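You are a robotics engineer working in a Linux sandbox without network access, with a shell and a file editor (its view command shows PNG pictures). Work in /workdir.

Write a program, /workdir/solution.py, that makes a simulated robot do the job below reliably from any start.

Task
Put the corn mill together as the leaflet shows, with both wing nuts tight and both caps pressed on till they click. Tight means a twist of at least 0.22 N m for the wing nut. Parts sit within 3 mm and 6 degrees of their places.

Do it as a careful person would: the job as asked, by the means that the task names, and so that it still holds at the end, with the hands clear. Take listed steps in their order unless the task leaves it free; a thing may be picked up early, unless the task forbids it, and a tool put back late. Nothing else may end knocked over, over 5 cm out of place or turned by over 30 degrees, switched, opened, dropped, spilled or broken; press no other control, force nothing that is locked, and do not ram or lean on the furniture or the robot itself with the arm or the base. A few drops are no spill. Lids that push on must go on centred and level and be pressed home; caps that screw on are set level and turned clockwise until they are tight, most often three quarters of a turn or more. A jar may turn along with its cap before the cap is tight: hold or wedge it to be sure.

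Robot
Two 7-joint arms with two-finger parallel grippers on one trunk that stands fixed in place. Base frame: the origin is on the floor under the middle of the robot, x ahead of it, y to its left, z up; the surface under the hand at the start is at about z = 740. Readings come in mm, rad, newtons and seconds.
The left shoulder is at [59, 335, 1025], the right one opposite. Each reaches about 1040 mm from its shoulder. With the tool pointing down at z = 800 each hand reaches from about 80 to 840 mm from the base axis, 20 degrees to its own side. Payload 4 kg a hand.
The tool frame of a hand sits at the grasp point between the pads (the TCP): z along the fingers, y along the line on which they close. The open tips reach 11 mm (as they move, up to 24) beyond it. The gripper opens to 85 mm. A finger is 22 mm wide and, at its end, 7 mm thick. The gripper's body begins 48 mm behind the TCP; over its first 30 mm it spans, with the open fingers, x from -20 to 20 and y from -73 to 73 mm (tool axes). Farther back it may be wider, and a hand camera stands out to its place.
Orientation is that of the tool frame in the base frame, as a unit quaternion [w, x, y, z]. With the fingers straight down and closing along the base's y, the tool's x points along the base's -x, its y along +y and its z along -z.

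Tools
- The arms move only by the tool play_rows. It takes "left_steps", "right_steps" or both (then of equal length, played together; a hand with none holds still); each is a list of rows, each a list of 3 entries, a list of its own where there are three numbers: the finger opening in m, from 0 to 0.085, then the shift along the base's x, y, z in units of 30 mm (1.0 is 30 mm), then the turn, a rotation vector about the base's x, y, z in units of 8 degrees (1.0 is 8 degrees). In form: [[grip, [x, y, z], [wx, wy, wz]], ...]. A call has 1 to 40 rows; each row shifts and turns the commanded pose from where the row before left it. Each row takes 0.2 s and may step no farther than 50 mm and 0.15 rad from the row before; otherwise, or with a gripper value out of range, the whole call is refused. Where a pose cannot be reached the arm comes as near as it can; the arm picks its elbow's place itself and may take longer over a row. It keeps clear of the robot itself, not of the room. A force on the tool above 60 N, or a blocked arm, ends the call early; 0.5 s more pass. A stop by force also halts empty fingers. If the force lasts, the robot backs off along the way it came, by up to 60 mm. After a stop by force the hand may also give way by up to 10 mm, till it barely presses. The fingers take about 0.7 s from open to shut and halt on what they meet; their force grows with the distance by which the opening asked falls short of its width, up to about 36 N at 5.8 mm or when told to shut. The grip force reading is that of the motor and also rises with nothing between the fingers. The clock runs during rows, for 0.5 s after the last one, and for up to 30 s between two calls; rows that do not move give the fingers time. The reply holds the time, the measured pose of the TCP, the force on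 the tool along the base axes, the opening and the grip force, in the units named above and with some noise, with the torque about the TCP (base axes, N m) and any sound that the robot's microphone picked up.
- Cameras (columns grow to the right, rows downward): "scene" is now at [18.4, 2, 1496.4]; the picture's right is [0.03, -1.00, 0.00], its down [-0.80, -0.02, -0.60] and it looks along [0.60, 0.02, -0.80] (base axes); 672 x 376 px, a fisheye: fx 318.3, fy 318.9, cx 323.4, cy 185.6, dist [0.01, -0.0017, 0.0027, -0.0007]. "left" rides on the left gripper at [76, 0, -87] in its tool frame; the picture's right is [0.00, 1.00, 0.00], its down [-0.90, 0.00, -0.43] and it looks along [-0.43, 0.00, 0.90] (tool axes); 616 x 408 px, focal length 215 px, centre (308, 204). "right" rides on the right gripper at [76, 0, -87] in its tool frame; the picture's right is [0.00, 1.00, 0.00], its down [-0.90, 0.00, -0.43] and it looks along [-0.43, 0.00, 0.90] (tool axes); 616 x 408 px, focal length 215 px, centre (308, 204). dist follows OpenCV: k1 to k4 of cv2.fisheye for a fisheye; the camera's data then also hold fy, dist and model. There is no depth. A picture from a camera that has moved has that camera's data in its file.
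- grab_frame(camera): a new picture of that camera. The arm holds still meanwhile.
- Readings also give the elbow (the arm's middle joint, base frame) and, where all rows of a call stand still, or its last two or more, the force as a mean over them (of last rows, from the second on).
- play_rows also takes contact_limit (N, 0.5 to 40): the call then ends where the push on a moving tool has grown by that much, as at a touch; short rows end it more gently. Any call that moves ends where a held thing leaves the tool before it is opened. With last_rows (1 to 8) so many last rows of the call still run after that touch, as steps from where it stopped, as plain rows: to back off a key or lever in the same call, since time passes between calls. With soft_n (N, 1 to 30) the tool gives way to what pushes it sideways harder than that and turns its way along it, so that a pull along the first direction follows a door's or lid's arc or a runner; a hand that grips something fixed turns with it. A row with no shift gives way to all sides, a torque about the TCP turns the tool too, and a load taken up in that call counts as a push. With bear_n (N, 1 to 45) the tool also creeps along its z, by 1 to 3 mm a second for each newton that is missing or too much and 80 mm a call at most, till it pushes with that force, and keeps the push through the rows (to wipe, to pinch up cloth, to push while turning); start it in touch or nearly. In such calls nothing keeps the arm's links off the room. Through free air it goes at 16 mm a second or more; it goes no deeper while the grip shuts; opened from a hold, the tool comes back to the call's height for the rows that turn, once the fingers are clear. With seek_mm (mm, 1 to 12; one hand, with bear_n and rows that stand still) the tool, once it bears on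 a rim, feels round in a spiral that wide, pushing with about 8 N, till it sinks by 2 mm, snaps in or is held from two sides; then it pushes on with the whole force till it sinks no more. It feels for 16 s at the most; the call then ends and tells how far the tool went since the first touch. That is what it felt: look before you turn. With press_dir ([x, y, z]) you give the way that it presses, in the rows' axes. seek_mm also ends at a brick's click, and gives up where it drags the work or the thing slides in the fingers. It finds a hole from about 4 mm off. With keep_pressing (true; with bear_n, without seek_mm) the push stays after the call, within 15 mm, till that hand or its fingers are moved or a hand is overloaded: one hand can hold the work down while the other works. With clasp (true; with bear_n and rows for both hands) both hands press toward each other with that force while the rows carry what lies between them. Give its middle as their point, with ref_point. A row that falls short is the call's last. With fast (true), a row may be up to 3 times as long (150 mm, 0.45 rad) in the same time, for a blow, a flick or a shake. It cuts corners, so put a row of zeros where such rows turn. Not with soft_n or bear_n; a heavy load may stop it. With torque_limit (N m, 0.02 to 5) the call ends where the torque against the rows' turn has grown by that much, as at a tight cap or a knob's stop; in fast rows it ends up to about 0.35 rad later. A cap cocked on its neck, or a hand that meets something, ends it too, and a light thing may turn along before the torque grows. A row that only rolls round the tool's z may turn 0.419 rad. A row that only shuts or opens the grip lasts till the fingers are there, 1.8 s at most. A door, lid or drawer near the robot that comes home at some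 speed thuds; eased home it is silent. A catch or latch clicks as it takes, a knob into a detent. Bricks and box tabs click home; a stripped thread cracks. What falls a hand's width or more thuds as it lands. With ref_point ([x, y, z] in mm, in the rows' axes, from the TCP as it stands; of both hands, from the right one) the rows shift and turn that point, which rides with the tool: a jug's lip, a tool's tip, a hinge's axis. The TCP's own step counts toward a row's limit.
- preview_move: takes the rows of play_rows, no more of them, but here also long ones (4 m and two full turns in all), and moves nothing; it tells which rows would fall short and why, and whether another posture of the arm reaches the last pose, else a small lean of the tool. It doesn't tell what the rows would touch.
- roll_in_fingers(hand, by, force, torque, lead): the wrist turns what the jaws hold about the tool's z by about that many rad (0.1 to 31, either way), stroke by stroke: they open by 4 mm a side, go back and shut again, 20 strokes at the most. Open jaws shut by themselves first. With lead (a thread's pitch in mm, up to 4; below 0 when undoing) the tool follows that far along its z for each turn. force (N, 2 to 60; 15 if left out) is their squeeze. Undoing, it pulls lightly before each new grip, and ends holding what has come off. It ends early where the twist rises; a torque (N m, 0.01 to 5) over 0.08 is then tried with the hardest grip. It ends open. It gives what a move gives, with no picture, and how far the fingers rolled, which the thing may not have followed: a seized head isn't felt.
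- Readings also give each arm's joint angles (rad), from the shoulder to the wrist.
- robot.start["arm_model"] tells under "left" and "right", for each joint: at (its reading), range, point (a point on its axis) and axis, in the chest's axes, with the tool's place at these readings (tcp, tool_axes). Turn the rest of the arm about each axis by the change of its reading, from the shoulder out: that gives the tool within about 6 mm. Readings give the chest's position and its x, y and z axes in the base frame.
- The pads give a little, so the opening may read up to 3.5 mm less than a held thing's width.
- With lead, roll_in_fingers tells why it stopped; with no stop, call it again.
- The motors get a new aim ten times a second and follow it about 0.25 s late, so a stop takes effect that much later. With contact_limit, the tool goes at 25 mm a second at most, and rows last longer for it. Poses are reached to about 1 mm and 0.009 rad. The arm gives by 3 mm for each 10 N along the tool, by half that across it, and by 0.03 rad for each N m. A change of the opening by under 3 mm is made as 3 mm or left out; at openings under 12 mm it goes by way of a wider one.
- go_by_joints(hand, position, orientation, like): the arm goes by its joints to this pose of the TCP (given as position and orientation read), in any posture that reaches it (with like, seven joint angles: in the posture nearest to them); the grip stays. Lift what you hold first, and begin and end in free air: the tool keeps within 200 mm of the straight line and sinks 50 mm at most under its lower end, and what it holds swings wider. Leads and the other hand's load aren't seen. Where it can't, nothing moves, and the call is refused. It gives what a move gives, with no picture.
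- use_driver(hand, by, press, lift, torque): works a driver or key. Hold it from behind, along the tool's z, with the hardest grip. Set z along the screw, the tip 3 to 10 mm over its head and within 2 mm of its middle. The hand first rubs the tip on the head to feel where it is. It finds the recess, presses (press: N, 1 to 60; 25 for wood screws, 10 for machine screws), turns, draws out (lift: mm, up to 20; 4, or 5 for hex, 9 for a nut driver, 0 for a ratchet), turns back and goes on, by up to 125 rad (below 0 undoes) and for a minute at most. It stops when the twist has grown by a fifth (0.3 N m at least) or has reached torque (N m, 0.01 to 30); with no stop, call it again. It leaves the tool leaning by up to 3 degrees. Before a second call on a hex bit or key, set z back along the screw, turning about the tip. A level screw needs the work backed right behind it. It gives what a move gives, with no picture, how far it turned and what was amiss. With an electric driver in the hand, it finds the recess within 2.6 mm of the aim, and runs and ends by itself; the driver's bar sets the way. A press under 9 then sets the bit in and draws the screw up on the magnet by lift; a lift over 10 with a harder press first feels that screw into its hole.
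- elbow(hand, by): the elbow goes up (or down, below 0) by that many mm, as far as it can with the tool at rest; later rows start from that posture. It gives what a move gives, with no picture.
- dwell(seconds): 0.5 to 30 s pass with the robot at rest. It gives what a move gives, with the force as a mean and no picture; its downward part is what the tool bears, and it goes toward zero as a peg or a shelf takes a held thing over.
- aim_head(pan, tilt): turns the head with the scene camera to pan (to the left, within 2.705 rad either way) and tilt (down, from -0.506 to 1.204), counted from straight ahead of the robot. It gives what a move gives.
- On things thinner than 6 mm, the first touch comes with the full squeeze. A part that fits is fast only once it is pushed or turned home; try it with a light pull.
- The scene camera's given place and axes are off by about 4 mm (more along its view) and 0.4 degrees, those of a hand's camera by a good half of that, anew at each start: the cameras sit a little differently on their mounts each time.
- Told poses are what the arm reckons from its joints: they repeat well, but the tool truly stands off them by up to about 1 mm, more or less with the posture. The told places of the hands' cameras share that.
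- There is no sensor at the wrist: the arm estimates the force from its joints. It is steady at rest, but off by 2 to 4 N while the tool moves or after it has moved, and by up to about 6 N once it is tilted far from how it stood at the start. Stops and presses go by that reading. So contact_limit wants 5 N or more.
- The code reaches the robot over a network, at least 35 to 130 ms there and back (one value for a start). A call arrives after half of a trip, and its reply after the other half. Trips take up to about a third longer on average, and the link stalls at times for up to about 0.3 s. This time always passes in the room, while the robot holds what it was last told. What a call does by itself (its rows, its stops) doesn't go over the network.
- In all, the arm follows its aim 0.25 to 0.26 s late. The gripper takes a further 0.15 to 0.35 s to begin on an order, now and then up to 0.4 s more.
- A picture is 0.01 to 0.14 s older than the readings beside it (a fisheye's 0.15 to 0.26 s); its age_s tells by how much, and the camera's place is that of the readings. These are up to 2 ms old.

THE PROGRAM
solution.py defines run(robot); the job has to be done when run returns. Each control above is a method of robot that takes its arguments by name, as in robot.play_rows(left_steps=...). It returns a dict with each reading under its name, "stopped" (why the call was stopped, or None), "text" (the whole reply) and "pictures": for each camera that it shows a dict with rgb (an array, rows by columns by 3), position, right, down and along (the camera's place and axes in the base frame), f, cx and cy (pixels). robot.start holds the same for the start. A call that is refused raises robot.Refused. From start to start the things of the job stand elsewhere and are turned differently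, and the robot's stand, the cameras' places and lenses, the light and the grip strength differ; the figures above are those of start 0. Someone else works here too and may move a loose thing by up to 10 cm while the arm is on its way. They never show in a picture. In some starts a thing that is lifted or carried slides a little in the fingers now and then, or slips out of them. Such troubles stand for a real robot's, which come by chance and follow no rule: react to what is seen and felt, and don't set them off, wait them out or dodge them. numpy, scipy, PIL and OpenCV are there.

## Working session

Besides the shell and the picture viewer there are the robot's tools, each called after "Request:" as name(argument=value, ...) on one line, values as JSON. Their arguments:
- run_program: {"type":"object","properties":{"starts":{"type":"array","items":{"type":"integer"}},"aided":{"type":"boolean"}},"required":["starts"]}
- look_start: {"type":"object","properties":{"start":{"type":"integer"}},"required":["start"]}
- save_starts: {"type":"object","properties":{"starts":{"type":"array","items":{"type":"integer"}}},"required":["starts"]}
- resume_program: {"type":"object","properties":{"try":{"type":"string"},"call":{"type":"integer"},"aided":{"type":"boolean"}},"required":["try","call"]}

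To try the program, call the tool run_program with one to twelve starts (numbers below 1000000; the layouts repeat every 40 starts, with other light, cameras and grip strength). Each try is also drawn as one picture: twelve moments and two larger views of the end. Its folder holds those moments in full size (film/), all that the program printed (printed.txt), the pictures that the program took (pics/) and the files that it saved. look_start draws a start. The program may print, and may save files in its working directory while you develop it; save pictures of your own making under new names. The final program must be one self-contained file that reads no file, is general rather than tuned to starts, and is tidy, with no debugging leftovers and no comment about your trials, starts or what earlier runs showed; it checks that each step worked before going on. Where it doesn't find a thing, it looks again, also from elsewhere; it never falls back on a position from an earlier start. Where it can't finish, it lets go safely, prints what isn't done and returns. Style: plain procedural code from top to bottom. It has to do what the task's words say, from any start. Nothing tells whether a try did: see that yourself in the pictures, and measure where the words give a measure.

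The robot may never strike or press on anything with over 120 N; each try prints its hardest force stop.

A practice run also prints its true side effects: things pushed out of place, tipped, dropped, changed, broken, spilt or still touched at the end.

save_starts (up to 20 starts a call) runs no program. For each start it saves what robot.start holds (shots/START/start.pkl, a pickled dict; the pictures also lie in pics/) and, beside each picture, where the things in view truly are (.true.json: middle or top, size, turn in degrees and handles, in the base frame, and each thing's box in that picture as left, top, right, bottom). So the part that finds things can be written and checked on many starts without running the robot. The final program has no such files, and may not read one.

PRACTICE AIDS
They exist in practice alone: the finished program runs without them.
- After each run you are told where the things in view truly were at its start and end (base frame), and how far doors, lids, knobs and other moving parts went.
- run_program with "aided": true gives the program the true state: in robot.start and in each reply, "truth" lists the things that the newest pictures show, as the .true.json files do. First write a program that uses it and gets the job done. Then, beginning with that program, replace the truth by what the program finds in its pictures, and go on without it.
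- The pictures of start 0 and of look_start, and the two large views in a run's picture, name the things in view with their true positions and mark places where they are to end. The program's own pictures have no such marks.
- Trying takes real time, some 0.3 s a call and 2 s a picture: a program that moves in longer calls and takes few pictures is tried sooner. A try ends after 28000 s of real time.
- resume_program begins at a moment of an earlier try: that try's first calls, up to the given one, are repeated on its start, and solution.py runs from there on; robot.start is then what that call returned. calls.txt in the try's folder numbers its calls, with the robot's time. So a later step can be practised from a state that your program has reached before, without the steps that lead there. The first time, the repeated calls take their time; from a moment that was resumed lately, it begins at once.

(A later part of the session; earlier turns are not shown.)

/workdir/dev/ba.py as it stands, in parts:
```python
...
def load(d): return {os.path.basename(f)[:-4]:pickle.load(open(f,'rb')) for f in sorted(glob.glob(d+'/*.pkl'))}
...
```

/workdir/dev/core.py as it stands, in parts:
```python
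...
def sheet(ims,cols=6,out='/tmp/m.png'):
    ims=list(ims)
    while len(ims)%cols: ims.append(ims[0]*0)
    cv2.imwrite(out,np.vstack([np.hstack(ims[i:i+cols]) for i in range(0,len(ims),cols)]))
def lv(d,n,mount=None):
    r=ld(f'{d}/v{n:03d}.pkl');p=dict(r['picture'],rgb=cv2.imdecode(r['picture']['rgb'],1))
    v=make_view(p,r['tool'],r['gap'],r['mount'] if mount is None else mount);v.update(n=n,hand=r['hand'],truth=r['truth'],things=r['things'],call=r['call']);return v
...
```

```bash
cd /workdir/dev; cat src/00*.py 2>/dev/null; cat src/10_parts.py; cat src/20_fit.py
```

```text
"""Puts the corn mill together in the leaflet's order.

Every part has a small solid model. The models' edges are fitted to the pictures
of the hand cameras to find a part, to see how it sits in the fingers and to see
that it is home. Lengths are mm, angles degrees, poses 4 x 4 matrices.
"""
import itertools
import pickle  # DBG

import cv2
import numpy as np
from scipy.spatial.transform import Rotation

TABLE, MAT = 740.0, 750.0
UP = np.array([0.0, 0.0, 1.0])


# ---------------------------------------------------------------- poses

def pose(x=0.0, y=0.0, z=0.0, yaw=0.0, pitch=0.0):
    c, s = np.cos(np.radians(yaw)), np.sin(np.radians(yaw))
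    cp, sp = np.cos(np.radians(pitch)), np.sin(np.radians(pitch))
    return np.array([[c * cp, -s, c * sp, x], [s * cp, c, s * sp, y],
                     [-sp, 0, cp, z], [0, 0, 0, 1.0]])


def inverse(frame):
    return np.linalg.inv(frame)


def apply(frame, points):
    return np.asarray(points) @ frame[:3, :3].T + frame[:3, 3]


def shifted(frame, by):
    return pose(*by) @ frame


def turned(frame, rotation_vector, about):
    turn = np.eye(4)
    turn[:3, :3] = cv2.Rodrigues(np.radians(rotation_vector).astype(float))[0]
    turn[:3, 3] = about - turn[:3, :3] @ about
    return turn @ frame


def turn_between(a, b):
    return Rotation.from_matrix(b[:3, :3] @ a[:3, :3].T).as_rotvec(degrees=True)


def yaw_of(frame):
    return np.degrees(np.arctan2(-frame[0, 1], frame[1, 1]))


def tilt_of(frame):
    return np.degrees(np.arccos(np.clip(frame[2, 2], -1, 1)))


def wrap(angle, period=360.0):
    return (angle + period / 2) % period - period / 2


def length(vectors):
    return np.linalg.norm(vectors, axis=-1)


def unit(vectors):
    return vectors / (length(vectors)[..., None] + 1e-9)


# ---------------------------------------------------------------- solid models

def rod(radius, z0, z1, x=0.0, top=None):
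    return {'x': x, 'r': (radius, top or radius), 'z': (z0, z1)}


def slab(corners, z0, z1):
    corners = np.array(corners, float)
    normals = unit(np.roll(corners, -1, 0) - corners) @ [[0, -1], [1, 0]]
    return {'corners': corners, 'normals': normals,
            'offsets': (normals * corners).sum(1), 'z': (z0, z1)}


def block(long, wide, z0, z1, x=0.0):
    a, b = long / 2, wide / 2
    return slab([(x + a, -b), (x + a, b), (x - a, b), (x - a, -b)], z0, z1)


POST_X, PIN_X = 98.0, 90.0
OCTAGON = [(115.5, -30), (115.5, 30), (60, 61.5), (-60, 61.5),
           (-115.5, 30), (-115.5, -30), (-60, -61.5), (60, -61.5)]

# Solids and holes of each part, from the middle of its foot.
SHAPES = {
    'base': ([slab(OCTAGON, 0, 15.4), rod(23, 15.4, 22), block(19.7, 19.7, 22, 31),
              rod(3.9, 15.4, 164.5, POST_X), rod(3.9, 15.4, 164.5, -POST_X)], []),
    'pan': ([rod(76, 0, 36)], [rod(73, 3, 37), rod(24.6, -1, 3.01)]),
    'bed stone': ([rod(49.8, 0, 23.5), rod(12.8, 23.5, 38)], [rod(7.3, 10, 39)]),
    'bush': ([rod(11, 12, 20), rod(6.7, 0, 12)], [rod(5.2, -1, 21)]),
    'spindle': ([rod(4.9, 0, 110), block(12, 12, 20, 37.5), block(7, 7, 110, 132.5),
                 rod(2.8, 132.5, 143.5)], []),
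    'runner stone': ([rod(49.9, 0, 23.5), rod(27.3, 23.5, 38)],
                     [rod(21.2, 37.6, 39), block(12.6, 12.6, -1, 39)]),
    'worm': ([rod(11, 2, 26), rod(9.3, 0, 30)], [rod(5.3, -1, 31)]),
    'hopper': ([rod(52, 44, 60), rod(32, 14, 44, top=51.5), rod(32, 0, 14)],
               [rod(49, 44, 61), rod(29, 14, 44.01, top=49), rod(29, -1, 14.01)]),
    'tube': ([rod(8.9, 0, 122)], [rod(4.9, -1, 123)]),
    'bridge': ([block(228, 32, 0, 10)],
               [rod(7.3, -1, 11), rod(4.6, -1, 11, POST_X), rod(4.6, -1, 11, -POST_X)]),
    'washer': ([rod(8, 0, 1.6)], [rod(4.3, -1, 3)]),
    'wing nut': ([rod(8.4, 0, 10), block(9.5, 3.8, 6, 19, 12.8), block(9.5, 3.8, 6, 19, -12.8)],
                 [rod(4.3, -1, 11)]),
    'crank': ([block(148, 14, 13, 20, 26), rod(15.8, 9, 33.5, -48), rod(11, 0, 20),
               rod(3.9, 20, 66, PIN_X), rod(2.5, 66, 75, PIN_X)], [block(7.6, 7.6, -1, 21)]),
    'black cap': ([rod(10.3, 0, 14), rod(10, 14, 18, top=5)], []),
    'grip': ([rod(11.9, 0, 43.5)], [rod(4.5, -1, 45)]),
    'blue cap': ([rod(8, 0, 13), rod(7.7, 13, 16, top=4)], []),
}


def solid_distance(solid, points):
    z0, z1 = solid['z']
    z = points[..., 2]
    if 'r' in solid:
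        flat = np.hypot(points[..., 0] - solid['x'], points[..., 1])
        flat = flat - np.interp(z, solid['z'], solid['r'])
    else:
        flat = (points[..., :2] @ solid['normals'].T - solid['offsets']).max(-1)
    return np.maximum(flat, np.maximum(z0 - z, z - z1))


def part_distance(kind, points):
    """About how far points of the part's frame are from it; below 0 inside."""
    solids, holes = SHAPES[kind]
    distance = np.min([solid_distance(solid, points) for solid in solids], 0)
    for hole in holes:
        distance = np.maximum(distance, -solid_distance(hole, points))
    return distance


def contour(solid, z, spacing):
    """Points round a solid at the height z, with their outward normals."""
    if 'r' in solid:
        radius = np.interp(z, solid['z'], solid['r'])
        count = int(np.clip(2 * np.pi * radius / spacing, 12, 72))
        angles = np.arange(count) * 2 * np.pi / count
        normals = np.c_[np.cos(angles), np.sin(angles)]
        points = normals * radius + [solid['x'], 0]
    else:
        points, normals = [], []
        corners = solid['corners']
        for a, b, normal in zip(corners, np.roll(corners, -1, 0), solid['normals']):
            count = int(np.clip(length(b - a) / spacing, 4, 36))
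            points += [a + (b - a) * (i + 1) / (count + 1) for i in range(count)]
            normals += [normal] * count
    return np.c_[points, np.full(len(points), z)], np.c_[normals, np.zeros(len(points))]


def level_edges(kind):
    """Points and directions of the edges that are level when the part stands."""
    solids, holes = SHAPES[kind]
    heights = sorted({round(z, 1) for solid in solids + holes for z in solid['z']})
    found = []
    for solid, z in itertools.product(solids + holes, heights):
        if solid['z'][0] <= z <= solid['z'][1]:
            points, normals = contour(solid, z, 1.8)
            inside = sum(part_distance(kind, points + a * normals + b * UP) < 0
                         for a in (-0.4, 0.4) for b in (-0.15, 0.15))
            found.append(np.c_[points, np.cross(UP, normals)][inside % 2 == 1])
    return np.unique(np.vstack(found).round(3), axis=0)


def upright_edges(kind, eye):
    """Corners and flanks of the part's solids, as seen from eye in its frame."""
    found = [np.zeros((0, 6))]
    for solid in SHAPES[kind][0]:
        z0, z1 = solid['z']
        if z1 - z0 < 5:
            continue
        if 'r' in solid:
            middle = np.array([solid['x'], 0])
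            toward = eye[:2] - middle
            spread = np.arccos(min(1.0, max(solid['r']) / (length(toward) + 1e-9)))
            angles = np.arctan2(toward[1], toward[0]) + np.array([-spread, spread])
            sides = np.c_[np.cos(angles), np.sin(angles)] if spread > 0.3 else []
            lines = [[middle + side * r for r in solid['r']] for side in sides]
        else:
            lines = [[corner, corner] for corner in solid['corners']]
        count = int(min((z1 - z0) / 2.5, 30))
        for low, high in lines:
            a, b = np.r_[low, z0], np.r_[high, z1]
            points = np.linspace(a, b, count + 2)[1:-1]
            if abs(unit(eye - a) @ unit(b - a)) < 0.985:
                found.append(np.c_[points, np.tile(unit(b - a), (count, 1))])
    return np.vstack(found)


def hull_points(kind):
    """Points all over the part's outside, to keep the hand clear of it."""
    found = []
    for solid in SHAPES[kind][0]:
        z0, z1 = solid['z']
        found += [contour(solid, z, 6)[0] for z in np.linspace(z0, z1, int((z1 - z0) / 12) + 2)]
    return np.vstack(found)


EDGES = {kind: level_edges(kind) for kind in SHAPES}
HULLS = {kind: hull_points(kind) for kind in SHAPES}
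HEIGHTS = {kind: HULLS[kind][:, 2].max() for kind in SHAPES}
RADII = {kind: length(HULLS[kind][:, :2]).max() for kind in SHAPES}


def tip_reach(gap):
    """How far the finger tips reach beyond the TCP; they swing on 57 mm links."""
    return 24 - 57 + np.sqrt(57 ** 2 - (gap / 2 - 6) ** 2)


def hand_distance(points, gap):
    """About how far points of the tool frame are from the hand and its camera."""
    tip, inner = tip_reach(gap), gap / 2
    boxes = np.array([
        (-11, inner, tip - 38, 11, inner + 7, tip),
        (-11, inner, tip - 45, 11, inner + 15, tip - 16),
        (-19, inner, -48, 19, inner + 32, tip - 38),
        (-19, min(inner, inner / 2 + 4), -48, 19, min(inner + 48, 73), tip - 50),
        (-20, -73, -78, 20, 73, -48),
        (-38, -73, -105, 38, 73, -78),
        (-46, -46, -350, 46, 46, -105),
        (61, -15, -118, 99, 15, -82),
        (0, -48, -185, 75, 48, -140)])
    folded = np.stack([points[..., 0], abs(points[..., 1]), points[..., 2]], -1)
    return np.min([np.maximum(box[:3] - folded, folded - box[3:]).max(-1) for box in boxes], 0)


# ---------------------------------------------------------------- fitting models to pictures

def make_view(picture, tool=None, gap=85.0, mount=np.eye(4)):
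    """A picture with its camera's pose; mount corrects the pose that is told."""
    camera = pose(*picture['position'])
    axes = np.c_[picture['right'], picture['down'], picture['along']]
    camera[:3, :3] = Rotation.from_matrix(axes).as_matrix()
    rgb = cv2.GaussianBlur(np.float32(picture['rgb']), (0, 0), 0.7)
    return {'rgb': rgb, 'camera': camera @ mount, 'tool': tool, 'gap': gap, 'fields': {},
            'focal': np.array([picture['f'], picture.get('fy', picture['f'])]),
            'centre': np.array([picture['cx'], picture['cy']]) - 0.5,
            'fisheye': picture['dist'] if picture.get('model') == 'fisheye' else None}


def project(view, points):
    local = (points - view['camera'][:3, 3]) @ view['camera'][:3, :3]
    if view['fisheye'] is None:
        scale = 1 / np.maximum(local[..., 2], 1.0)
    else:
        radius = length(local[..., :2]) + 1e-9
        angle = np.arctan2(radius, local[..., 2])
        scale = angle * np.polyval([*view['fisheye'][::-1], 1], angle ** 2) / radius
    return view['centre'] + view['focal'] * local[..., :2] * scale[..., None]


def sample(image, pixels):
    flat = np.float32(pixels).reshape(-1, 2)
    padded = np.resize(flat, (len(flat) // 1024 + 1, 1024, 2))
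    values = cv2.remap(image, padded, None, cv2.INTER_LINEAR, borderMode=cv2.BORDER_REPLICATE)
    return values.reshape(-1, *image.shape[2:])[:len(flat)].reshape(pixels.shape[:-1] + image.shape[2:])


def in_sight(view, points, things):
    """Which points are in the picture and hidden neither by the hand nor by things."""
    pixels = project(view, points)
    seen = ((pixels > 5) & (pixels < np.array(view['rgb'].shape[1::-1]) - 6)).all(-1)
    to_eye = view['camera'][:3, 3] - points
    steps = np.r_[0.8, 1.6, np.arange(2.5, 60, 2.5), np.arange(60, 220, 5)]
    steps = np.minimum(steps, length(to_eye)[:, None] - 10)
    rays = points[:, None] + unit(to_eye)[:, None] * steps[..., None]
    for kind, frame in things:
        local = apply(inverse(frame), rays)
        near = seen & (length(local[..., :2]) < RADII[kind]).any(1)
        seen[near] = (part_distance(kind, local[near]) > -0.08).all(1)
    if view['tool'] is not None:
        steps = np.minimum(np.arange(30, 150, 3), length(to_eye)[:, None] - 1)
        rays = view['camera'][:3, 3] - unit(to_eye)[:, None] * steps[..., None]
        local = apply(inverse(view['tool']), rays[seen])
        seen[seen] = (hand_distance(local, view['gap']) > 0.9).all(1)
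    return seen


def visible_edges(view, kind, frame, others=()):
    """Points and directions, in the part's frame, of the edges that the view shows."""
    eye = apply(inverse(frame), view['camera'][:3, 3])
    edges = np.vstack([EDGES[kind], upright_edges(kind, eye)])
    return edges[in_sight(view, apply(frame, edges[:, :3]), [(kind, frame), *others])]


def edge_pixels(view, edges, frame):
    """Where edges fall in the picture, and the directions across them."""
    pixels = project(view, apply(frame, edges[:, :3]))
    along = project(view, apply(frame, edges[:, :3] + 0.2 * edges[:, 3:])) - pixels
    return pixels, unit(along) @ [[0, -1], [1, 0]]


def contrast_image(view):
    """Brightness and two colour differences, on a scale that shade changes little."""
    if 'contrast' not in view:
        mix = np.float32([[0.33, 0.34, 0.33], [0.8, -0.8, 0], [0.3, 0.3, -0.6]])
        view['contrast'] = cv2.transform(np.log(view['rgb'] + 25), mix)
    return view['contrast']


def edge_directions(image):
    """For each pixel, how clearly an edge runs there and its doubled angle."""
    gx = cv2.Scharr(image, -1, 1, 0, scale=1 / 32)
    gy = cv2.Scharr(image, -1, 0, 1, scale=1 / 32)
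    xx, yy, xy = (np.einsum('ijc,ijc->ij', a, b) for a, b in ((gx, gx), (gy, gy), (gx, gy)))
    return np.dstack([xx - yy, 2 * xy]) / (xx + yy + 0.04 ** 2)[..., None]


def edge_field(view, blur):
    if blur not in view['fields']:
        view['fields'][blur] = cv2.GaussianBlur(edge_directions(contrast_image(view)), (0, 0), blur)
    return view['fields'][blur]


def edge_scores(view, edges, frame, shifts, blur):
    """For each shift of the part, the summed agreement of its edges with the picture."""
    across = edge_pixels(view, edges, frame)[1]
    doubled = np.c_[across[:, 0] ** 2 - across[:, 1] ** 2, 2 * across[:, 0] * across[:, 1]]
    pixels = project(view, apply(frame, edges[:, :3]) + shifts[:, None])
    return np.einsum('spc,pc->s', sample(edge_field(view, blur), pixels), doubled)


def match(views, kind, frame, others=()):
    """From 0 to 1: how well the pictures show the part at this pose."""
    total, count = 0.0, 0
    for view in views:
        edges = visible_edges(view, kind, frame, others)
        total += edge_scores(view, edges, frame, np.zeros((1, 3)), 0.5)[0]
        count += len(edges)
    return total / max(count, 12)


def edge_offsets(view, pixels, across, reach):
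    """How many pixels off the picture's edge lies at each point, and its weight."""
    steps = np.arange(-reach - 1, reach + 1.01, 0.25)
    lines = pixels[:, None] + steps[:, None] * across[:, None]
    along = across[:, None] @ [[0, -1], [1, 0]]
    colours = sum(sample(view['rgb'], lines + k * along) for k in (-1, 0, 1)) / 3
    change = (colours[:, 4:] - colours[:, :-4]) / (colours.mean((1, 2))[:, None, None] + 25)
    slope = length(change + 1.5 * (change - change.mean(2, keepdims=True))) / 1.7
    steps, middle = steps[3:-3], slope[:, 1:-1]
    peaks = (middle >= slope[:, :-2]) & (middle > slope[:, 2:])
    best = (peaks * np.sqrt(middle) * np.exp(-(steps / reach) ** 2)).argmax(1)
    rows = np.arange(len(pixels))
    strength = middle[rows, best] * peaks[rows, best]
    crest = np.maximum(middle - 0.75 * strength[:, None], 0) * (abs(steps - steps[best, None]) < 1.1)
    offsets = (crest * steps).sum(1) / (crest.sum(1) + 1e-9)
    return offsets, strength ** 2 / (strength ** 2 + 0.08 ** 2)


def edge_equations(view, edges, frame, pivot, reach):
    """Weighted linear equations for the shift and the turn about pivot that fit a view."""
    pixels, across = edge_pixels(view, edges, frame)
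    offsets, weights = edge_offsets(view, pixels, across, reach)
    points = apply(frame, edges[:, :3])
    by_shift = np.stack([((project(view, points + 0.1 * axis) - pixels) * across).sum(1) / 0.1
                         for axis in np.eye(3)], 1)
    by_turn = np.radians(np.cross(points - pivot, by_shift))
    weights = np.sqrt(weights / (1 + (offsets / (0.3 * reach)) ** 2))
    return np.c_[by_shift, by_turn] * weights[:, None], offsets * weights


def refine(views, kind, frame, slack, others=(), axes=None, reaches=(4, 3, 2, 2, 1.5, 1.5)):
    """Fits the pose; slack tells how freely it shifts along and turns about the axes."""
    axes = pose(*frame[:3, 3]) if axes is None else axes
    basis = np.kron(np.eye(2), axes[:3, :3]) * slack
    moved = np.zeros(6)
    for step, reach in enumerate(reaches):
        if step % 3 == 0:
            edges = [visible_edges(view, kind, frame, others) for view in views]
        equations = [edge_equations(view, shown, frame, axes[:3, 3], reach)
                     for view, shown in zip(views, edges)]
        a = np.vstack([rows for rows, _ in equations]) @ basis
        b = np.concatenate([values for _, values in equations])
        change = np.linalg.solve(a.T @ a + np.eye(6), a.T @ b - moved)
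        moved += change
        change = basis @ change
        frame = shifted(turned(frame, change[3:], axes[:3, 3]), change[:3])
    return frame


def search(views, kind, frame, span, step, turns=(0,), others=(), blur=1.0):
    """The best pose on a level grid of shifts and turns round frame."""
    line = np.arange(-span, span + 0.01, step)
    shifts = np.array([(x, y, 0) for x in line for y in line])
    best = (-np.inf, frame)
    for turn in turns:
        trial = frame @ pose(yaw=turn)
        edges = [visible_edges(view, kind, trial, others) for view in views]
        edges = [shown[::len(shown) // 150 + 1] for shown in edges]
        scores = sum(edge_scores(view, shown, trial, shifts, blur) for view, shown in zip(views, edges))
        scores = scores / max(sum(map(len, edges)), 12)
        if scores.max() > best[0]:
            best = (scores.max(), shifted(trial, shifts[scores.argmax()]))
    return best[1]


def fit_mount(views, things):
    """The correction of a camera's told pose that makes its views of standing things agree."""
    views = [dict(view) for view in views]
    kinds, frames = [kind for kind, _ in things], [frame for _, frame in things]
    edges = [[visible_edges(view, *thing, things[:i] + things[i + 1:])
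              for i, thing in enumerate(things)] for view in views]
    size = 6 + 3 * len(things)
    stiffness = np.diag(1 / np.r_[[2.0] * 3, [0.2] * 3, [20.0] * (size - 6)] ** 2)
    mount, moved = np.eye(4), np.zeros(size)
    for reach in (7, 6, 5, 4, 3, 3, 2, 2, 1.5, 1.5):
        normal, right = stiffness.copy(), -stiffness @ moved
        for (view, shown), i in itertools.product(zip(views, edges), range(len(things))):
            rows, values = edge_equations(view, shown[i], frames[i], frames[i][:3, 3], reach)
            camera = view['camera']
            about_eye = rows[:, 3:] + np.radians(np.cross(frames[i][:3, 3] - camera[:3, 3], rows[:, :3]))
            a = np.zeros((len(rows), size))
            a[:, :6] = -np.c_[rows[:, :3] @ camera[:3, :3], about_eye @ camera[:3, :3]]
            a[:, 6 + 3 * i:9 + 3 * i] = rows[:, [0, 1, 5]]
            normal, right = normal + a.T @ a, right + a.T @ values
        change = np.linalg.solve(normal, right)
        moved += change
        nudge = shifted(turned(np.eye(4), change[3:6], np.zeros(3)), change[:3])
        mount = mount @ nudge
        for view in views:
            view['camera'] = view['camera'] @ nudge
        frames = [shifted(frame, (x, y, 0)) @ pose(yaw=turn)
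                  for frame, (x, y, turn) in zip(frames, change[6:].reshape(-1, 3))]
    return mount, frames
```

```bash
cd /workdir/dev; cat src/30_find.py; cat src/40_arm.py
```

```text
# ---------------------------------------------------------------- finding the parts

# How many there are, colour, height above what it stands on, the turn after which it
# looks the same (0 if round) and telling circles (radius, height); large parts first.
LOOKS = {
    'base': (1, 'red', 0, 180, [(23, 22), (40, 15)]),
    'bridge': (1, 'red', 7, 180, [(7.3, 10), (16, 10)]),
    'crank': (1, 'red', 0, 360, [(11, 20)]),
    'pan': (1, None, 0, 0, [(75, 36), (24.6, 2)]),
    'hopper': (1, None, 0, 0, [(51, 60), (29, 5)]),
    'runner stone': (1, None, 0, 180, [(50, 23.5), (21.2, 38)]),
    'bed stone': (1, None, 0, 0, [(50, 23.5), (7.3, 38)]),
    'tube': (2, 'black', 0, 0, [(9, 122), (9, 60)]),
    'worm': (1, 'green', 0, 0, [(10, 28)]),
    'grip': (1, 'brown', 0, 0, [(12, 44)]),
    'bush': (2, 'brown', 0, 0, [(11, 20)]),
    'wing nut': (2, 'brown', 0, 180, [(8.4, 10)]),
    'blue cap': (1, 'blue', 0, 0, [(8, 8)]),
    'black cap': (1, 'black', 0, 0, [(10, 8)]),
    'spindle': (1, None, 0, 90, [(9, 10), (5, 60), (5, 100), (4, 132)]),
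    'washer': (2, None, 7, 0, [(8, 1.6), (4.3, 1.6)]),
}
CELL = 2.0
MAPS = {}  # DBG


def colour_map(view, colour):
    """From 0 to 1, how much each pixel has the colour; the bright pixels count as white."""
    if colour not in view['fields']:
        pixels = view['rgb'][::4, ::4].reshape(-1, 3)
        pixels = pixels[pixels.max(1) < 250]
        white = np.median(pixels[pixels.sum(1) >= np.percentile(pixels.sum(1), 75)], 0)
        r, g, b = cv2.split(np.log((view['rgb'] + 8) / (white + 8)))
        margin = {'red': lambda: np.minimum(r - 2 * g + b, r - g) - 0.2,
                  'brown': lambda: np.minimum(np.minimum(g - b - 0.2, r - g + 0.05), 2 * g - b - r + 0.25),
                  'green': lambda: np.minimum(g - r - 0.15, g - b),
                  'blue': lambda: np.minimum(b - g - 0.22, g - r),
                  'black': lambda: np.minimum((-0.6 - g) / 3, b - r + 0.15)}[colour]()
        view['fields'][colour] = np.clip(margin / 0.15, 0, 1)
    return view['fields'][colour]


def colour_share(views, kind, frame, others=()):
    """How much of the part's place in the pictures has its colour."""
    if LOOKS[kind][1] is None:
        return 1.0
    shares = []
    for view in views:
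        points = apply(frame, HULLS[kind] * 0.8)
        points = points[in_sight(view, points, others)]
        shares += list(sample(colour_map(view, LOOKS[kind][1]), project(view, points)))
    return np.mean(shares) if shares else 0.0


def likeness(views, kind, frame, others=()):
    colour = min(1.0, 0.15 + 1.5 * colour_share(views, kind, frame, others))
    return match(views, kind, frame, others) * colour


def outlook(view, points):
    """How well a view is placed to show points: near, from above and past the hand."""
    if 'open' not in view['fields']:
        mask = np.zeros(view['rgb'].shape[:2], np.float32)
        mask[6:-6 if view['tool'] is None else 245, 6:-6] = 1
        view['fields']['open'] = mask
    to_eye = view['camera'][:3, 3] - points
    sharpness = (view['focal'][0] * to_eye[..., 2] / (to_eye ** 2).sum(-1)) ** 2
    return sample(view['fields']['open'], project(view, points)) * sharpness


def best_views(views, point, count):
    return sorted(views, key=lambda view: -outlook(view, point[None])[0])[:count]


def likely_places(views, kind, region, known):
    """The places in region (x0, y0, x1, y1), best first, with the part's circles and colour."""
    _, colour, raised, _, circles = LOOKS[kind]
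    x, y = np.float32(np.mgrid[region[0]:region[2]:CELL, region[1]:region[3]:CELL])
    total, weights = np.zeros(x.shape), np.full(x.shape, 0.03)
    for view, (radius, height) in itertools.product(views, circles):
        plane = np.dstack([x, y, np.full_like(x, MAT + raised + height)])
        pixels = project(view, plane)
        reach = int(radius / CELL) + 3
        v, u = np.mgrid[-reach:reach + 1, -reach:reach + 1]
        ring = np.exp(-(np.hypot(u, v) - radius / CELL) ** 2 / 1.2)
        kernel = ring / ring.sum() * np.exp(2j * np.arctan2(v, u))
        field = edge_directions(sample(contrast_image(view), pixels))
        score = cv2.filter2D(field[..., 0], -1, kernel.real) + cv2.filter2D(field[..., 1], -1, kernel.imag)
        if colour:
            disc = np.hypot(u, v) <= radius / CELL
            share = cv2.filter2D(sample(colour_map(view, colour), pixels), -1, disc / disc.sum())
            score = (score + 0.3) * (share + 0.1)
        weight = outlook(view, plane)
        total, weights = total + weight * score, weights + weight
    score = total / weights
    MAPS[kind] = score  # DBG
    peaks = (score == cv2.dilate(score, np.ones((9, 9)))) & (score > 0.04)
    places = np.c_[x[peaks], y[peaks], np.full(peaks.sum(), MAT + raised)][np.argsort(-score[peaks])]
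    for other, frame in known:
        footprint = cv2.convexHull(np.float32(apply(frame, HULLS[other])[:, :2]))
        places = [place for place in places if cv2.pointPolygonTest(footprint, place[:2], True) < -6]
    return places


def standing_slack(kind, height=0.0):
    return [5, 5, height, 0, 0, 10 if LOOKS[kind][3] else 0]


def fit_standing(views, kind, place, span, known):
    """The pose and likeness of a part that stands near place, on the mat or beside it."""
    period = LOOKS[kind][3]
    turns = np.arange(0, period or 1, np.clip(500 / RADII[kind], 4, 15))
    best = (-1.0, None)
    for level in (0, TABLE - MAT) if RADII[kind] < 60 else (0,):
        frame = pose(*(place + level * UP))
        if period and LOOKS[kind][1]:
            turns = sorted(turns, key=lambda turn: -colour_share(views[:2], kind, frame @ pose(yaw=turn)))[:7]
        frame = search(views, kind, frame, span, max(2, span / 15), turns, known, 1.3)
        frame = refine(views, kind, frame, standing_slack(kind), known, reaches=(3, 2, 2, 1.5))
        score = likeness(views, kind, frame, known)
        if score > best[0]:
            best = (score, frame)
    return best


def find_parts(views, kind, count, region, known):
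    """The poses of up to count standing parts of a kind, apart from the known things."""
    span = 45 if RADII[kind] > 90 else 6
    places = likely_places(views, kind, region, known)[:count + 3]
    fits = [fit_standing(best_views(views, place, 3), kind, place, span, known) for place in places]
    found = []
    print('   find', kind, [(round(float(s), 2), f[:3, 3].round().tolist()) for s, f in fits])  # DBG
    for score, frame in sorted(fits, key=lambda fit: -fit[0]):
        if score > 0.2 and all(length((frame - other)[:2, 3]) > 15 for other in found):
            found.append(frame)
    return found[:count]


# ---------------------------------------------------------------- moving the arms

SIDES = {'left': 1, 'right': -1}
FINGERS_DOWN = np.diag([-1.0, 1.0, -1.0, 1.0])
CAMERA_AT = np.array([76.0, 0.0, -87.0])
CAMERA_LEAN = 25.5


def tool_pose(point, yaw, lean=0.0):
    """Fingers down, closing on a level line; a lean above 0 lowers the camera's side."""
    return pose(*point, yaw, -lean) @ FINGERS_DOWN


def lean_of(tool):
    return np.degrees(np.arctan2(-tool[2, 0], -tool[2, 2]))


def tool_now(job, hand):
    tool = pose(*job['reply'][hand + '_position'])
    tool[:3, :3] = Rotation.from_quat(np.roll(job['reply'][hand + '_orientation'], -1)).as_matrix()
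    return tool


def gap_now(job, hand):
    return job['reply'][hand + '_finger_gap']


def read_arm(start, hand):
    model = start['arm_model'][hand]
    points = np.array(model['point'])
    return {'shoulder': points[1] @ np.array(start['chest axes']) + start['chest position'],
            'upper': length(points[3] - points[1]), 'fore': length(points[5] - points[3]),
            'hand': length(model['tcp'] - points[5]), 'side': SIDES[hand],
            'roll sign': -np.sign(np.array(model['tool_axes'])[2] @ model['axis'][6])}


def to_wrist(arm, tool):
    return tool[:3, 3] - arm['hand'] * tool[:3, 2] - arm['shoulder']


def posture(arm, tool):
    """The arm's spare reach, and its wrist's twist, bend and roll with the elbow up."""
    wrist = to_wrist(arm, tool)
    spare = arm['upper'] + arm['fore'] - length(wrist)
    along = (arm['upper'] ** 2 - arm['fore'] ** 2 + wrist @ wrist) / (2 * length(wrist))
    left = unit(np.array([-wrist[1], wrist[0], 0]))
    outward = unit(np.cross(unit(wrist), left) + 0.25 * arm['side'] * left)
    elbow = along * unit(wrist) + np.sqrt(max(arm['upper'] ** 2 - along ** 2, 0)) * outward
    forearm = unit(wrist - elbow)
    hinge = unit(np.cross(forearm, tool[:3, 2]))
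    twist = np.arccos(np.clip(hinge @ np.cross(outward, unit(wrist)), -1, 1))
    bend = np.arccos(forearm @ tool[:3, 2])
    roll = np.arctan2(-hinge @ tool[:3, 0], hinge @ tool[:3, 1])
    return spare, np.degrees(twist), np.degrees(bend), wrap(np.degrees(roll) - 180)


def strain(arm, tool):
    """0 for an easy pose, more toward the arm's limits, inf beyond them."""
    if not 270 < length(to_wrist(arm, tool)) < arm['upper'] + arm['fore'] - 10:
        return np.inf
    spare, twist, bend, roll = posture(arm, tool)
    if twist > 85 or not 22 < bend < 112 or abs(roll) > 168:
        return np.inf
    nearness = [(50 - spare) / 25, (spare - 420) / 40, (40 - bend) / 15, (abs(roll) - 150) / 20]
    return float((np.maximum(nearness, 0) ** 2).sum())


def within_reach(arm, tool):
    """The pose, drawn level toward the shoulder if the arm is too short for it."""
    wrist = to_wrist(arm, tool)
    limit = np.sqrt(max((arm['upper'] + arm['fore'] - 8) ** 2 - wrist[2] ** 2, 1))
    return shifted(tool, -unit(wrist * [1, 1, 0]) * max(0, length(wrist[:2]) - limit))


def obstacles(job, *but):
    clouds = [apply(thing['pose'], HULLS[thing['kind']]) for thing in job['things']
              if thing['pose'] is not None and not any(thing is other for other in but)]
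    return np.vstack([np.zeros((0, 3)), *clouds])


def clearance(cloud, tool, gap, load=None):
    """The room between the hand, with the part that it holds, and a cloud of points."""
    local = apply(inverse(tool), cloud)
    near = (abs(local[:, 0] - 25) < 110) & (abs(local[:, 1]) < 110) & (local[:, 2] < 60)
    room = hand_distance(local[near], gap).min(initial=35)
    if load:
        local = apply(inverse(load['held']), local)
        local = local[(length(local[:, :2]) < RADII[load['kind']] + 35) & (local[:, 2] > -35)]
        for solid in SHAPES[load['kind']][0]:
            room = solid_distance(solid, local).min(initial=room)
    return room


def rows_along(path, gap):
    """Rows that take the tool through the poses of path."""
    rows = []
    for a, b in zip(path, path[1:]):
        shift, turn = b[:3, 3] - a[:3, 3], turn_between(a, b)
        count = int(max(length(shift) / 48, length(turn) / 8.4)) + 1
        rows += [[gap / 1000, (shift / count / 30).tolist(), (turn / count / 8).tolist()]] * count
    return rows


def still_rows(gap, count):
    return [[gap / 1000, [0, 0, 0], [0, 0, 0]]] * count


def play(job, hand, rows, **options):
    """Plays rows of any number; tells why they stopped, or None."""
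    for first in range(0, len(rows), 40):
        job['reply'] = job['robot'].play_rows(**{hand + '_steps': rows[first:first + 40]}, **options)
        trace(job, hand, options)  # DBG
        if job['reply']['stopped']:
            break
    job['grip'][hand] = rows[-1][0] * 1000
    return job['reply']['stopped']


def move(job, hand, goal, step=20.0, **options):
    """A straight move."""
    start = tool_now(job, hand)
    shift, turn = goal[:3, 3] - start[:3, 3], turn_between(start, goal)
    shares = np.linspace(0, 1, int(length(shift) / step) + 2)
    path = [shifted(turned(start, turn * share, start[:3, 3]), shift * share) for share in shares]
    return play(job, hand, rows_along(path, job['grip'][hand]), **options)


def rise(job, hand, by, step=12.0):
    move(job, hand, within_reach(job['arms'][hand], shifted(tool_now(job, hand), by * UP)), step)


def set_grip(job, hand, gap):
    play(job, hand, still_rows(gap, 1))


def arch(arm, start, goal, turn, height):
    """Poses that lead up from start, over at the height, turning, and down to goal."""
    a, b = start[:3, 3], goal[:3, 3]
    corners = np.array([[*a, 0], [*a[:2], height, 0], [*b[:2], height, 1], [*b, 1]])
    lean = lean_of(goal) - lean_of(start)
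    path = [start]
    for first, last in zip(corners, corners[1:]):
        angle = np.hypot(turn, lean) * (last[3] - first[3])
        count = int(np.ceil(max(length(last[:3] - first[:3]) / 34, angle / 6.3) - 0.02))
        for share in np.linspace(0, 1, count + 1)[1:]:
            *point, done = first + (last - first) * (share - 0.05 * np.sin(2 * np.pi * share))
            tool = tool_pose(point, yaw_of(start) + turn * done, lean_of(start) + lean * done)
            path.append(within_reach(arm, tool))
    return path + [goal]


def travel(job, hand, goal, gap=None):
    """Takes the hand to goal over everything that is in the way; tells if it arrived."""
    arm, load = job['arms'][hand], job['loads'][hand]
    gap = job['grip'][hand] if gap is None else gap
    cloud = obstacles(job, load)
    for _ in range(2):
        start = tool_now(job, hand)
        roll = arm['roll sign'] * np.degrees(job['reply'][hand + '_joint angles'][6])
        bearings = [np.degrees(np.arctan2(*to_wrist(arm, tool)[1::-1])) for tool in (start, goal)]
        rough = posture(arm, goal)[3] - roll + bearings[1] - bearings[0]
        turn = rough + wrap(yaw_of(goal) - yaw_of(start) - rough)
        wanted = min(22, *(clearance(cloud, tool, gap, load) - 1 for tool in (start, goal)))
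        for extra in range(0, 330, 15):
            path = arch(arm, start, goal, turn, max(start[2, 3], goal[2, 3]) + extra)
            tools = path + [shifted(a, (b - a)[:3, 3] / 2) for a, b in zip(path, path[1:])]
            if all(clearance(cloud, tool, gap, load) >= wanted for tool in tools):
                break
        stopped = play(job, hand, rows_along(path, gap))
        tool = tool_now(job, hand)
        if length((tool - goal)[:3, 3]) < 4 and length(turn_between(tool, goal)) < 2:
            return True
        print('   travel short', hand, (tool - goal)[:3, 3].round(1), turn_between(tool, goal).round(1), job['reply'][hand + '_joint angles'], np.round(posture(arm, goal)))  # DBG
        if stopped:
            break
    return False


def use_hand(job, hand):
    """Parks the other hand at its side, if that one was at work."""
    for other, side in SIDES.items():
        if other != hand and job['at work'] != hand:
            shoulder = job['arms'][other]['shoulder']
            travel(job, other, tool_pose(shoulder + [270, 260 * side, 75], 110 * side))
    job['at work'] = hand


def photograph(job, hand):
    picture = job['robot'].grab_frame(camera=hand)['pictures'][hand]
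    view = make_view(picture, tool_now(job, hand), gap_now(job, hand), job['mounts'][hand])
    keep(job, hand, picture, view)  # DBG
    return view


def eye_pose(target, distance, yaw, lean, slant):
    """The tool's pose that sets its camera at a distance from target, slant off the vertical."""
    tool = tool_pose((0, 0, 0), yaw, lean)
    eye = target + distance * pose(yaw=yaw, pitch=-slant)[:3, 2]
    return shifted(tool, eye - apply(tool, CAMERA_AT))


def new_job(robot):
    return {'robot': robot, 'reply': robot.start, 'things': [], 'at work': None,
            'arms': {hand: read_arm(robot.start, hand) for hand in SIDES},
            'grip': dict.fromkeys(SIDES, 85.0), 'loads': dict.fromkeys(SIDES),
            'mounts': {hand: np.eye(4) for hand in SIDES}}
```

```bash
cd /workdir/dev; cat build.py dbg.py core.py t_survey.py t1.py t2.py t3.py
```

```text
import sys,glob
src=''.join(open(f).read() for f in sorted(glob.glob('/workdir/dev/src/*.py')))
if sys.argv[1:]==['final']:
    src=''.join(l for l in src.splitlines(True) if not l.rstrip().endswith('# DBG'))
else:
    src+=open('/workdir/dev/dbg.py').read()+''.join('\n\n'+open(f).read() for f in sys.argv[1:])
compile(src,'s','exec');open('/workdir/solution.py','w').write(src);print(src.count('\n'),'lines')


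np.set_printoptions(precision=2, suppress=True, linewidth=200)
DBG = {'n': 0, 'calls': 0, 'truth': None, 'last': None}
KNOWN = ('t:', 'left_', 'right_', 'chest', 'head pan', 'left joints', 'right joints')


def spy(robot):
    class Spy:
        start = robot.start
        Refused = robot.Refused
        def __getattr__(self, name):
            def call(**k):
                r = getattr(robot, name)(**k)
                DBG['calls'] += 1
                DBG['last'] = r
                return r
            return call
    return Spy()


def trace(job, hand, options):
    r = job['reply']
    extra = [l for l in r['text'].split('\n') if l and not l.startswith(KNOWN)]
    if options or extra or r['stopped']:
        print('    #%d' % DBG['calls'], r['t'], hand[0], {k: v for k, v in options.items() if k not in ('press_dir', 'ref_point')}, r[hand + '_position'], 'F', r[hand + '_force'], 'Tz', r[hand + '_torque'][2], 'gap', r[hand + '_finger_gap'], '|', ' / '.join(extra)[:260])


def keep(job, hand, picture, view):
    DBG['n'] += 1
    view['n'] = DBG['n']
    p = dict(picture, rgb=cv2.imencode('.png', picture['rgb'])[1])
    pickle.dump(dict(picture=p, hand=hand, tool=view['tool'], gap=view['gap'], mount=job['mounts'].get(hand, np.eye(4)), truth=DBG['last'].get('truth'), call=DBG['calls'],
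                     things=[dict(t) for t in job['things']]), open('v%03d.pkl' % DBG['n'], 'wb'))
import glob,os,sys,pickle,time
for f in sorted(glob.glob('/workdir/dev/src/*.py')): exec(compile(open(f).read(),f,'exec'))
np.set_printoptions(precision=2,suppress=True,linewidth=160)
NAMES={'corn mill base':'base','masa pan':'pan','furrowed bed stone':'bed stone','bronze bush':'bush','steel spindle':'spindle','runner stone':'runner stone','feed worm':'worm','corn hopper':'hopper','spacer tube':'tube','bridge bar':'bridge','washer':'washer','crank arm':'crank','wooden crank grip':'grip','wing nut':'wing nut'}
def true_things(ts):
    out={}
    for t in ts:
        k=NAMES.get(t['name'],t['name']);f=pose(*t['centre'][:2],t['foot_top_z'][0],t['yaw'])
        if k=='crank': f=f@pose(-(HULLS[k][:,0].max()+HULLS[k][:,0].min())/2)
        out.setdefault((k,tuple(t['centre'])),(k,f))
    return list(out.values())
def ld(f): return pickle.load(open(f,'rb'))
def crop(view,kind,frame,others=(),size=260,draw=True,label=None,pad=1.25,g=.6):
    px=project(view,apply(frame,HULLS[kind]));c=(px.max(0)+px.min(0))/2;w=min(600,max((px.max(0)-px.min(0)).max()*pad,40));s=size/w
    M=np.array([[-s,0,size/2+s*c[0]],[0,-s,size/2+s*c[1]]])
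    im=cv2.warpAffine(view['rgb'],M,(size,size),flags=cv2.INTER_CUBIC);im=(np.clip(im/max(60,np.percentile(im,99.5)),0,1)**g*255).astype(np.uint8)[:,:,::-1].copy()
    if draw:
        for u in edge_pixels(view,visible_edges(view,kind,frame,others),frame)[0]@M[:,:2].T+M[:,2]: cv2.circle(im,tuple((u*8).round().astype(int)),7,(255,255,0),-1,cv2.LINE_AA,3)
    cv2.putText(im,label or kind,(3,12),0,.42,(0,255,255),1);return im
def sheet(ims,cols=6,out='/tmp/m.png'):
    ims=list(ims)
    while len(ims)%cols: ims.append(ims[0]*0)
    cv2.imwrite(out,np.vstack([np.hstack(ims[i:i+cols]) for i in range(0,len(ims),cols)]))
def lv(d,n,mount=None):
    r=ld(f'{d}/v{n:03d}.pkl');p=dict(r['picture'],rgb=cv2.imdecode(r['picture']['rgb'],1))
    v=make_view(p,r['tool'],r['gap'],r['mount'] if mount is None else mount);v.update(n=n,hand=r['hand'],truth=r['truth'],things=r['things'],call=r['call']);return v
def rundir(s): return sorted(glob.glob(f'/workdir/runs/*_start{s}'))[-1]
import json
def start_truth(s): return true_things(sum([json.load(open(f))['things'] for f in glob.glob(f'/workdir/shots/{s}/pics/*.true.json')],[]))
def start_views(s):
    d=ld(f'/workdir/shots/{s}/start.pkl');return [make_view(d['pictures']['scene'])]+[make_view(d['pictures'][h],tool_now({'reply':d},h)) for h in SIDES]
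def run(robot):
    robot=spy(robot);job=new_job(robot)
    t=[t for t in robot.start['truth'] if t['name']=='corn mill base'][0]
    c=np.array([*t['centre'][:2],MAT])
    job['things'].append({'kind':'base','pose':pose(*c,t['yaw'])})
    use_hand(job,'left');use_hand(job,'right')
    job['reply']=robot.aim_head(pan=0.15,tilt=0.95)
    r=robot.grab_frame(camera='scene');p=r['pictures']['scene'];keep(job,'scene',p,make_view(p));print(list(r),list(job['reply']['pictures']))
    for hand,side in SIDES.items():
        use_hand(job,hand);arm=job['arms'][hand]
        def shot(target,dist,yaws,slants=(10,20,30)):
            opts=[eye_pose(target,dist,y,l,s) for y in yaws for s in slants for l in (0,-15,15,-30,30) if -30<s-l-CAMERA_LEAN<1]
            opts=[o for o in opts if o[2,3]>955]
            costs=[strain(arm,o)+.05*i for i,o in enumerate(opts)]
            if min(costs)==np.inf: print('no pose',target,yaws);return
            g=opts[int(np.argmin(costs))];travel(job,hand,g);photograph(job,hand)
            print(hand,g[:3,3].round(),round(yaw_of(g)),round(lean_of(g)),np.round(posture(arm,g)),np.degrees(job['reply'][hand+'_joint angles']).round())
        for dx,dy in ((-150,420),(40,420),(40,220),(-150,220)):
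            shot(c+[dx,dy*side,0],330,[side*a for a in (180,150,120,90,60,30)])
        for y in (270,180,90,0):
            shot(c+[-20,0,0],330,[side*(y+a) for a in (0,20,-20,40)],(15,5,25,-5))
import core
from core import *
core.print=lambda *a:L.append(a)
for s in range(20):
    L=[];t=time.time();f=find_parts(start_views(s),'base',1,(250,-350,950,550),[]);tr=[x for k,x in start_truth(s) if k=='base'][0]
    print(s,(f[0]-tr)[:2,3],round(wrap(yaw_of(f[0])-yaw_of(tr),180),1),[a for a,b in L[0][2]],round(time.time()-t,1),end=' | ' if s%2==0 else '\n')
import core
from core import *
core.print=lambda *a:L.append(a)
for s in map(int,sys.argv[1:]):
    L=[];d=rundir(s);T=start_truth(s);t=time.time()
    base=find_parts(start_views(s),'base',1,(250,-350,950,550),[])[0]
    V=[]
    for n0 in (2,10):
        m,(b,)=fit_mount([lv(d,n) for n in range(n0+2,n0+8)],[('base',base)]);print(m[:3,3],turn_between(np.eye(4),m),b[:2,3],end=' ; ')
        V+=[lv(d,n,m) for n in range(n0,n0+8)]
    known=[('base',b)];x,y=b[:2,3];print('t',round(time.time()-t))
    for k in list(LOOKS)[1:]:
        L=[];fs=find_parts(V,k,LOOKS[k][0],(x-380,y-560,x+220,y+580),known);known+=[(k,f) for f in fs]
        tr=[x for kk,x in T if kk==k]
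        err=[min(((f-x)[:3,3] for x in tr),key=length).round().tolist() if tr else f[:3,3].round().tolist() for f in fs]
        print('  ',k,err,round(wrap(yaw_of(fs[0])-yaw_of(tr[0]),LOOKS[k][3])) if tr and fs and LOOKS[k][3] else '',[a for a,b in L[0][2]])
    print('t',round(time.time()-t))
from core import *
def survey_views(s):
    d=rundir(s) if len(sys.argv)<0 else glob.glob(f'/workdir/runs/007_start{s}')[0];T=start_truth(s);V=[]
    for n0 in (2,10):
        m,(b,)=fit_mount([lv(d,n) for n in range(n0+2,n0+8)],[t for t in T if t[0]=='base'])
        V+=[lv(d,n,m) for n in range(n0,n0+8)]
    return V,T,b
if __name__=='__main__':
    V,T,b=survey_views(8);x,y=b[:2,3];ims=[]
    reg=(x-380,y-560,x+220,y+200)
    for k in ('tube','spindle','wing nut','washer'):
        likely_places(V,k,reg,[]);im=cv2.cvtColor(np.uint8(np.clip(MAPS[k]/MAPS[k].max(),0,1)*255),cv2.COLOR_GRAY2BGR)
        for kk,f in T:
            if kk==k: cv2.circle(im,(int((f[1,3]-reg[1])/2),int((f[0,3]-reg[0])/2)),9,(0,0,255))
        ims.append(im[::-1,::-1][:300,:380])
    top=np.hstack(ims);ims=[]
    for k,f in T:
        if k in('tube','spindle','washer','bush'):
            vs=best_views(V,f[:3,3],3);print(k,[round(match([v],k,f),2) for v in vs],colour_share(vs,k,f))
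            if k!='bush' and len(ims)<8: ims+=[crop(v,k,f,size=190,draw=False,pad=2.5 if k=='washer' else 1.2) for v in vs[:2]]
    cv2.imwrite('/tmp/m.png',np.vstack([top,np.hstack(ims)]))
```

```bash
cd /workdir; ls runs runs/007_start8 | head -60; ls pics start0/pics; cat runs/007_start8/calls.txt | head -20; python3 -c "
import json
d=json.load(open('shots/8/pics/000_scene.true.json'));print(d['things'][0])"; ls shots/8/pics
```

```text
runs:
003_start1
004_start1
005_start1
006_start1
007_start19
007_start4
007_start6
007_start8

runs/007_start8:
calls.txt
film
film.png
pics
printed.txt
solution.py
v001.pkl
v002.pkl
v003.pkl
v004.pkl
v005.pkl
v006.pkl
v007.pkl
v008.pkl
v009.pkl
v010.pkl
v011.pkl
v012.pkl
v013.pkl
v014.pkl
v015.pkl
v016.pkl
v017.pkl
pics:

start0/pics:
000_left.json
000_left.png
000_right.json
000_right.png
000_scene.json
000_scene.png
1 5.0 s play_rows
2 10.2 s play_rows
3 11.5 s aim_head
4 11.7 s grab_frame
5 13.1 s play_rows
6 17.2 s play_rows
7 17.4 s grab_frame
8 19.6 s play_rows
9 19.9 s grab_frame
10 22.0 s play_rows
11 22.2 s grab_frame
12 24.3 s play_rows
13 24.4 s grab_frame
14 28.6 s play_rows
15 28.7 s grab_frame
16 32.8 s play_rows
17 32.9 s grab_frame
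18 36.8 s play_rows
19 37.0 s grab_frame
20 40.8 s play_rows
{'name': 'corn mill base', 'centre': [604.0, 162.0, 832.0], 'size': [232.0, 124.0, 165.0], 'yaw': 102.0, 'tilt': 0, 'foot_top_z': [750.0, 915.0], 'box': [316, 176, 399, 236]}
000_left.json
000_left.png
000_left.true.json
000_right.json
000_right.png
000_right.true.json
000_scene.json
000_scene.png
000_scene.true.json
```

View /workdir/start0/pics/000_scene.png

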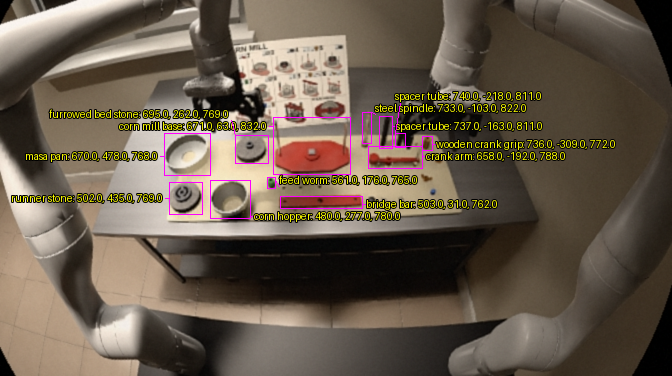

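```bash
cd /workdir/dev; export OMP_NUM_THREADS=1; python3 -c "
from core import *
d='/workdir/runs/007_start8'
ims=[np.uint8(np.clip(lv(d,n)['rgb'],0,255))[:,:,::-1] for n in (1,10,11,12)]
ims[0]=cv2.resize(ims[0],(616,408))
sheet(ims,2)"
```

```text
(no output)
```

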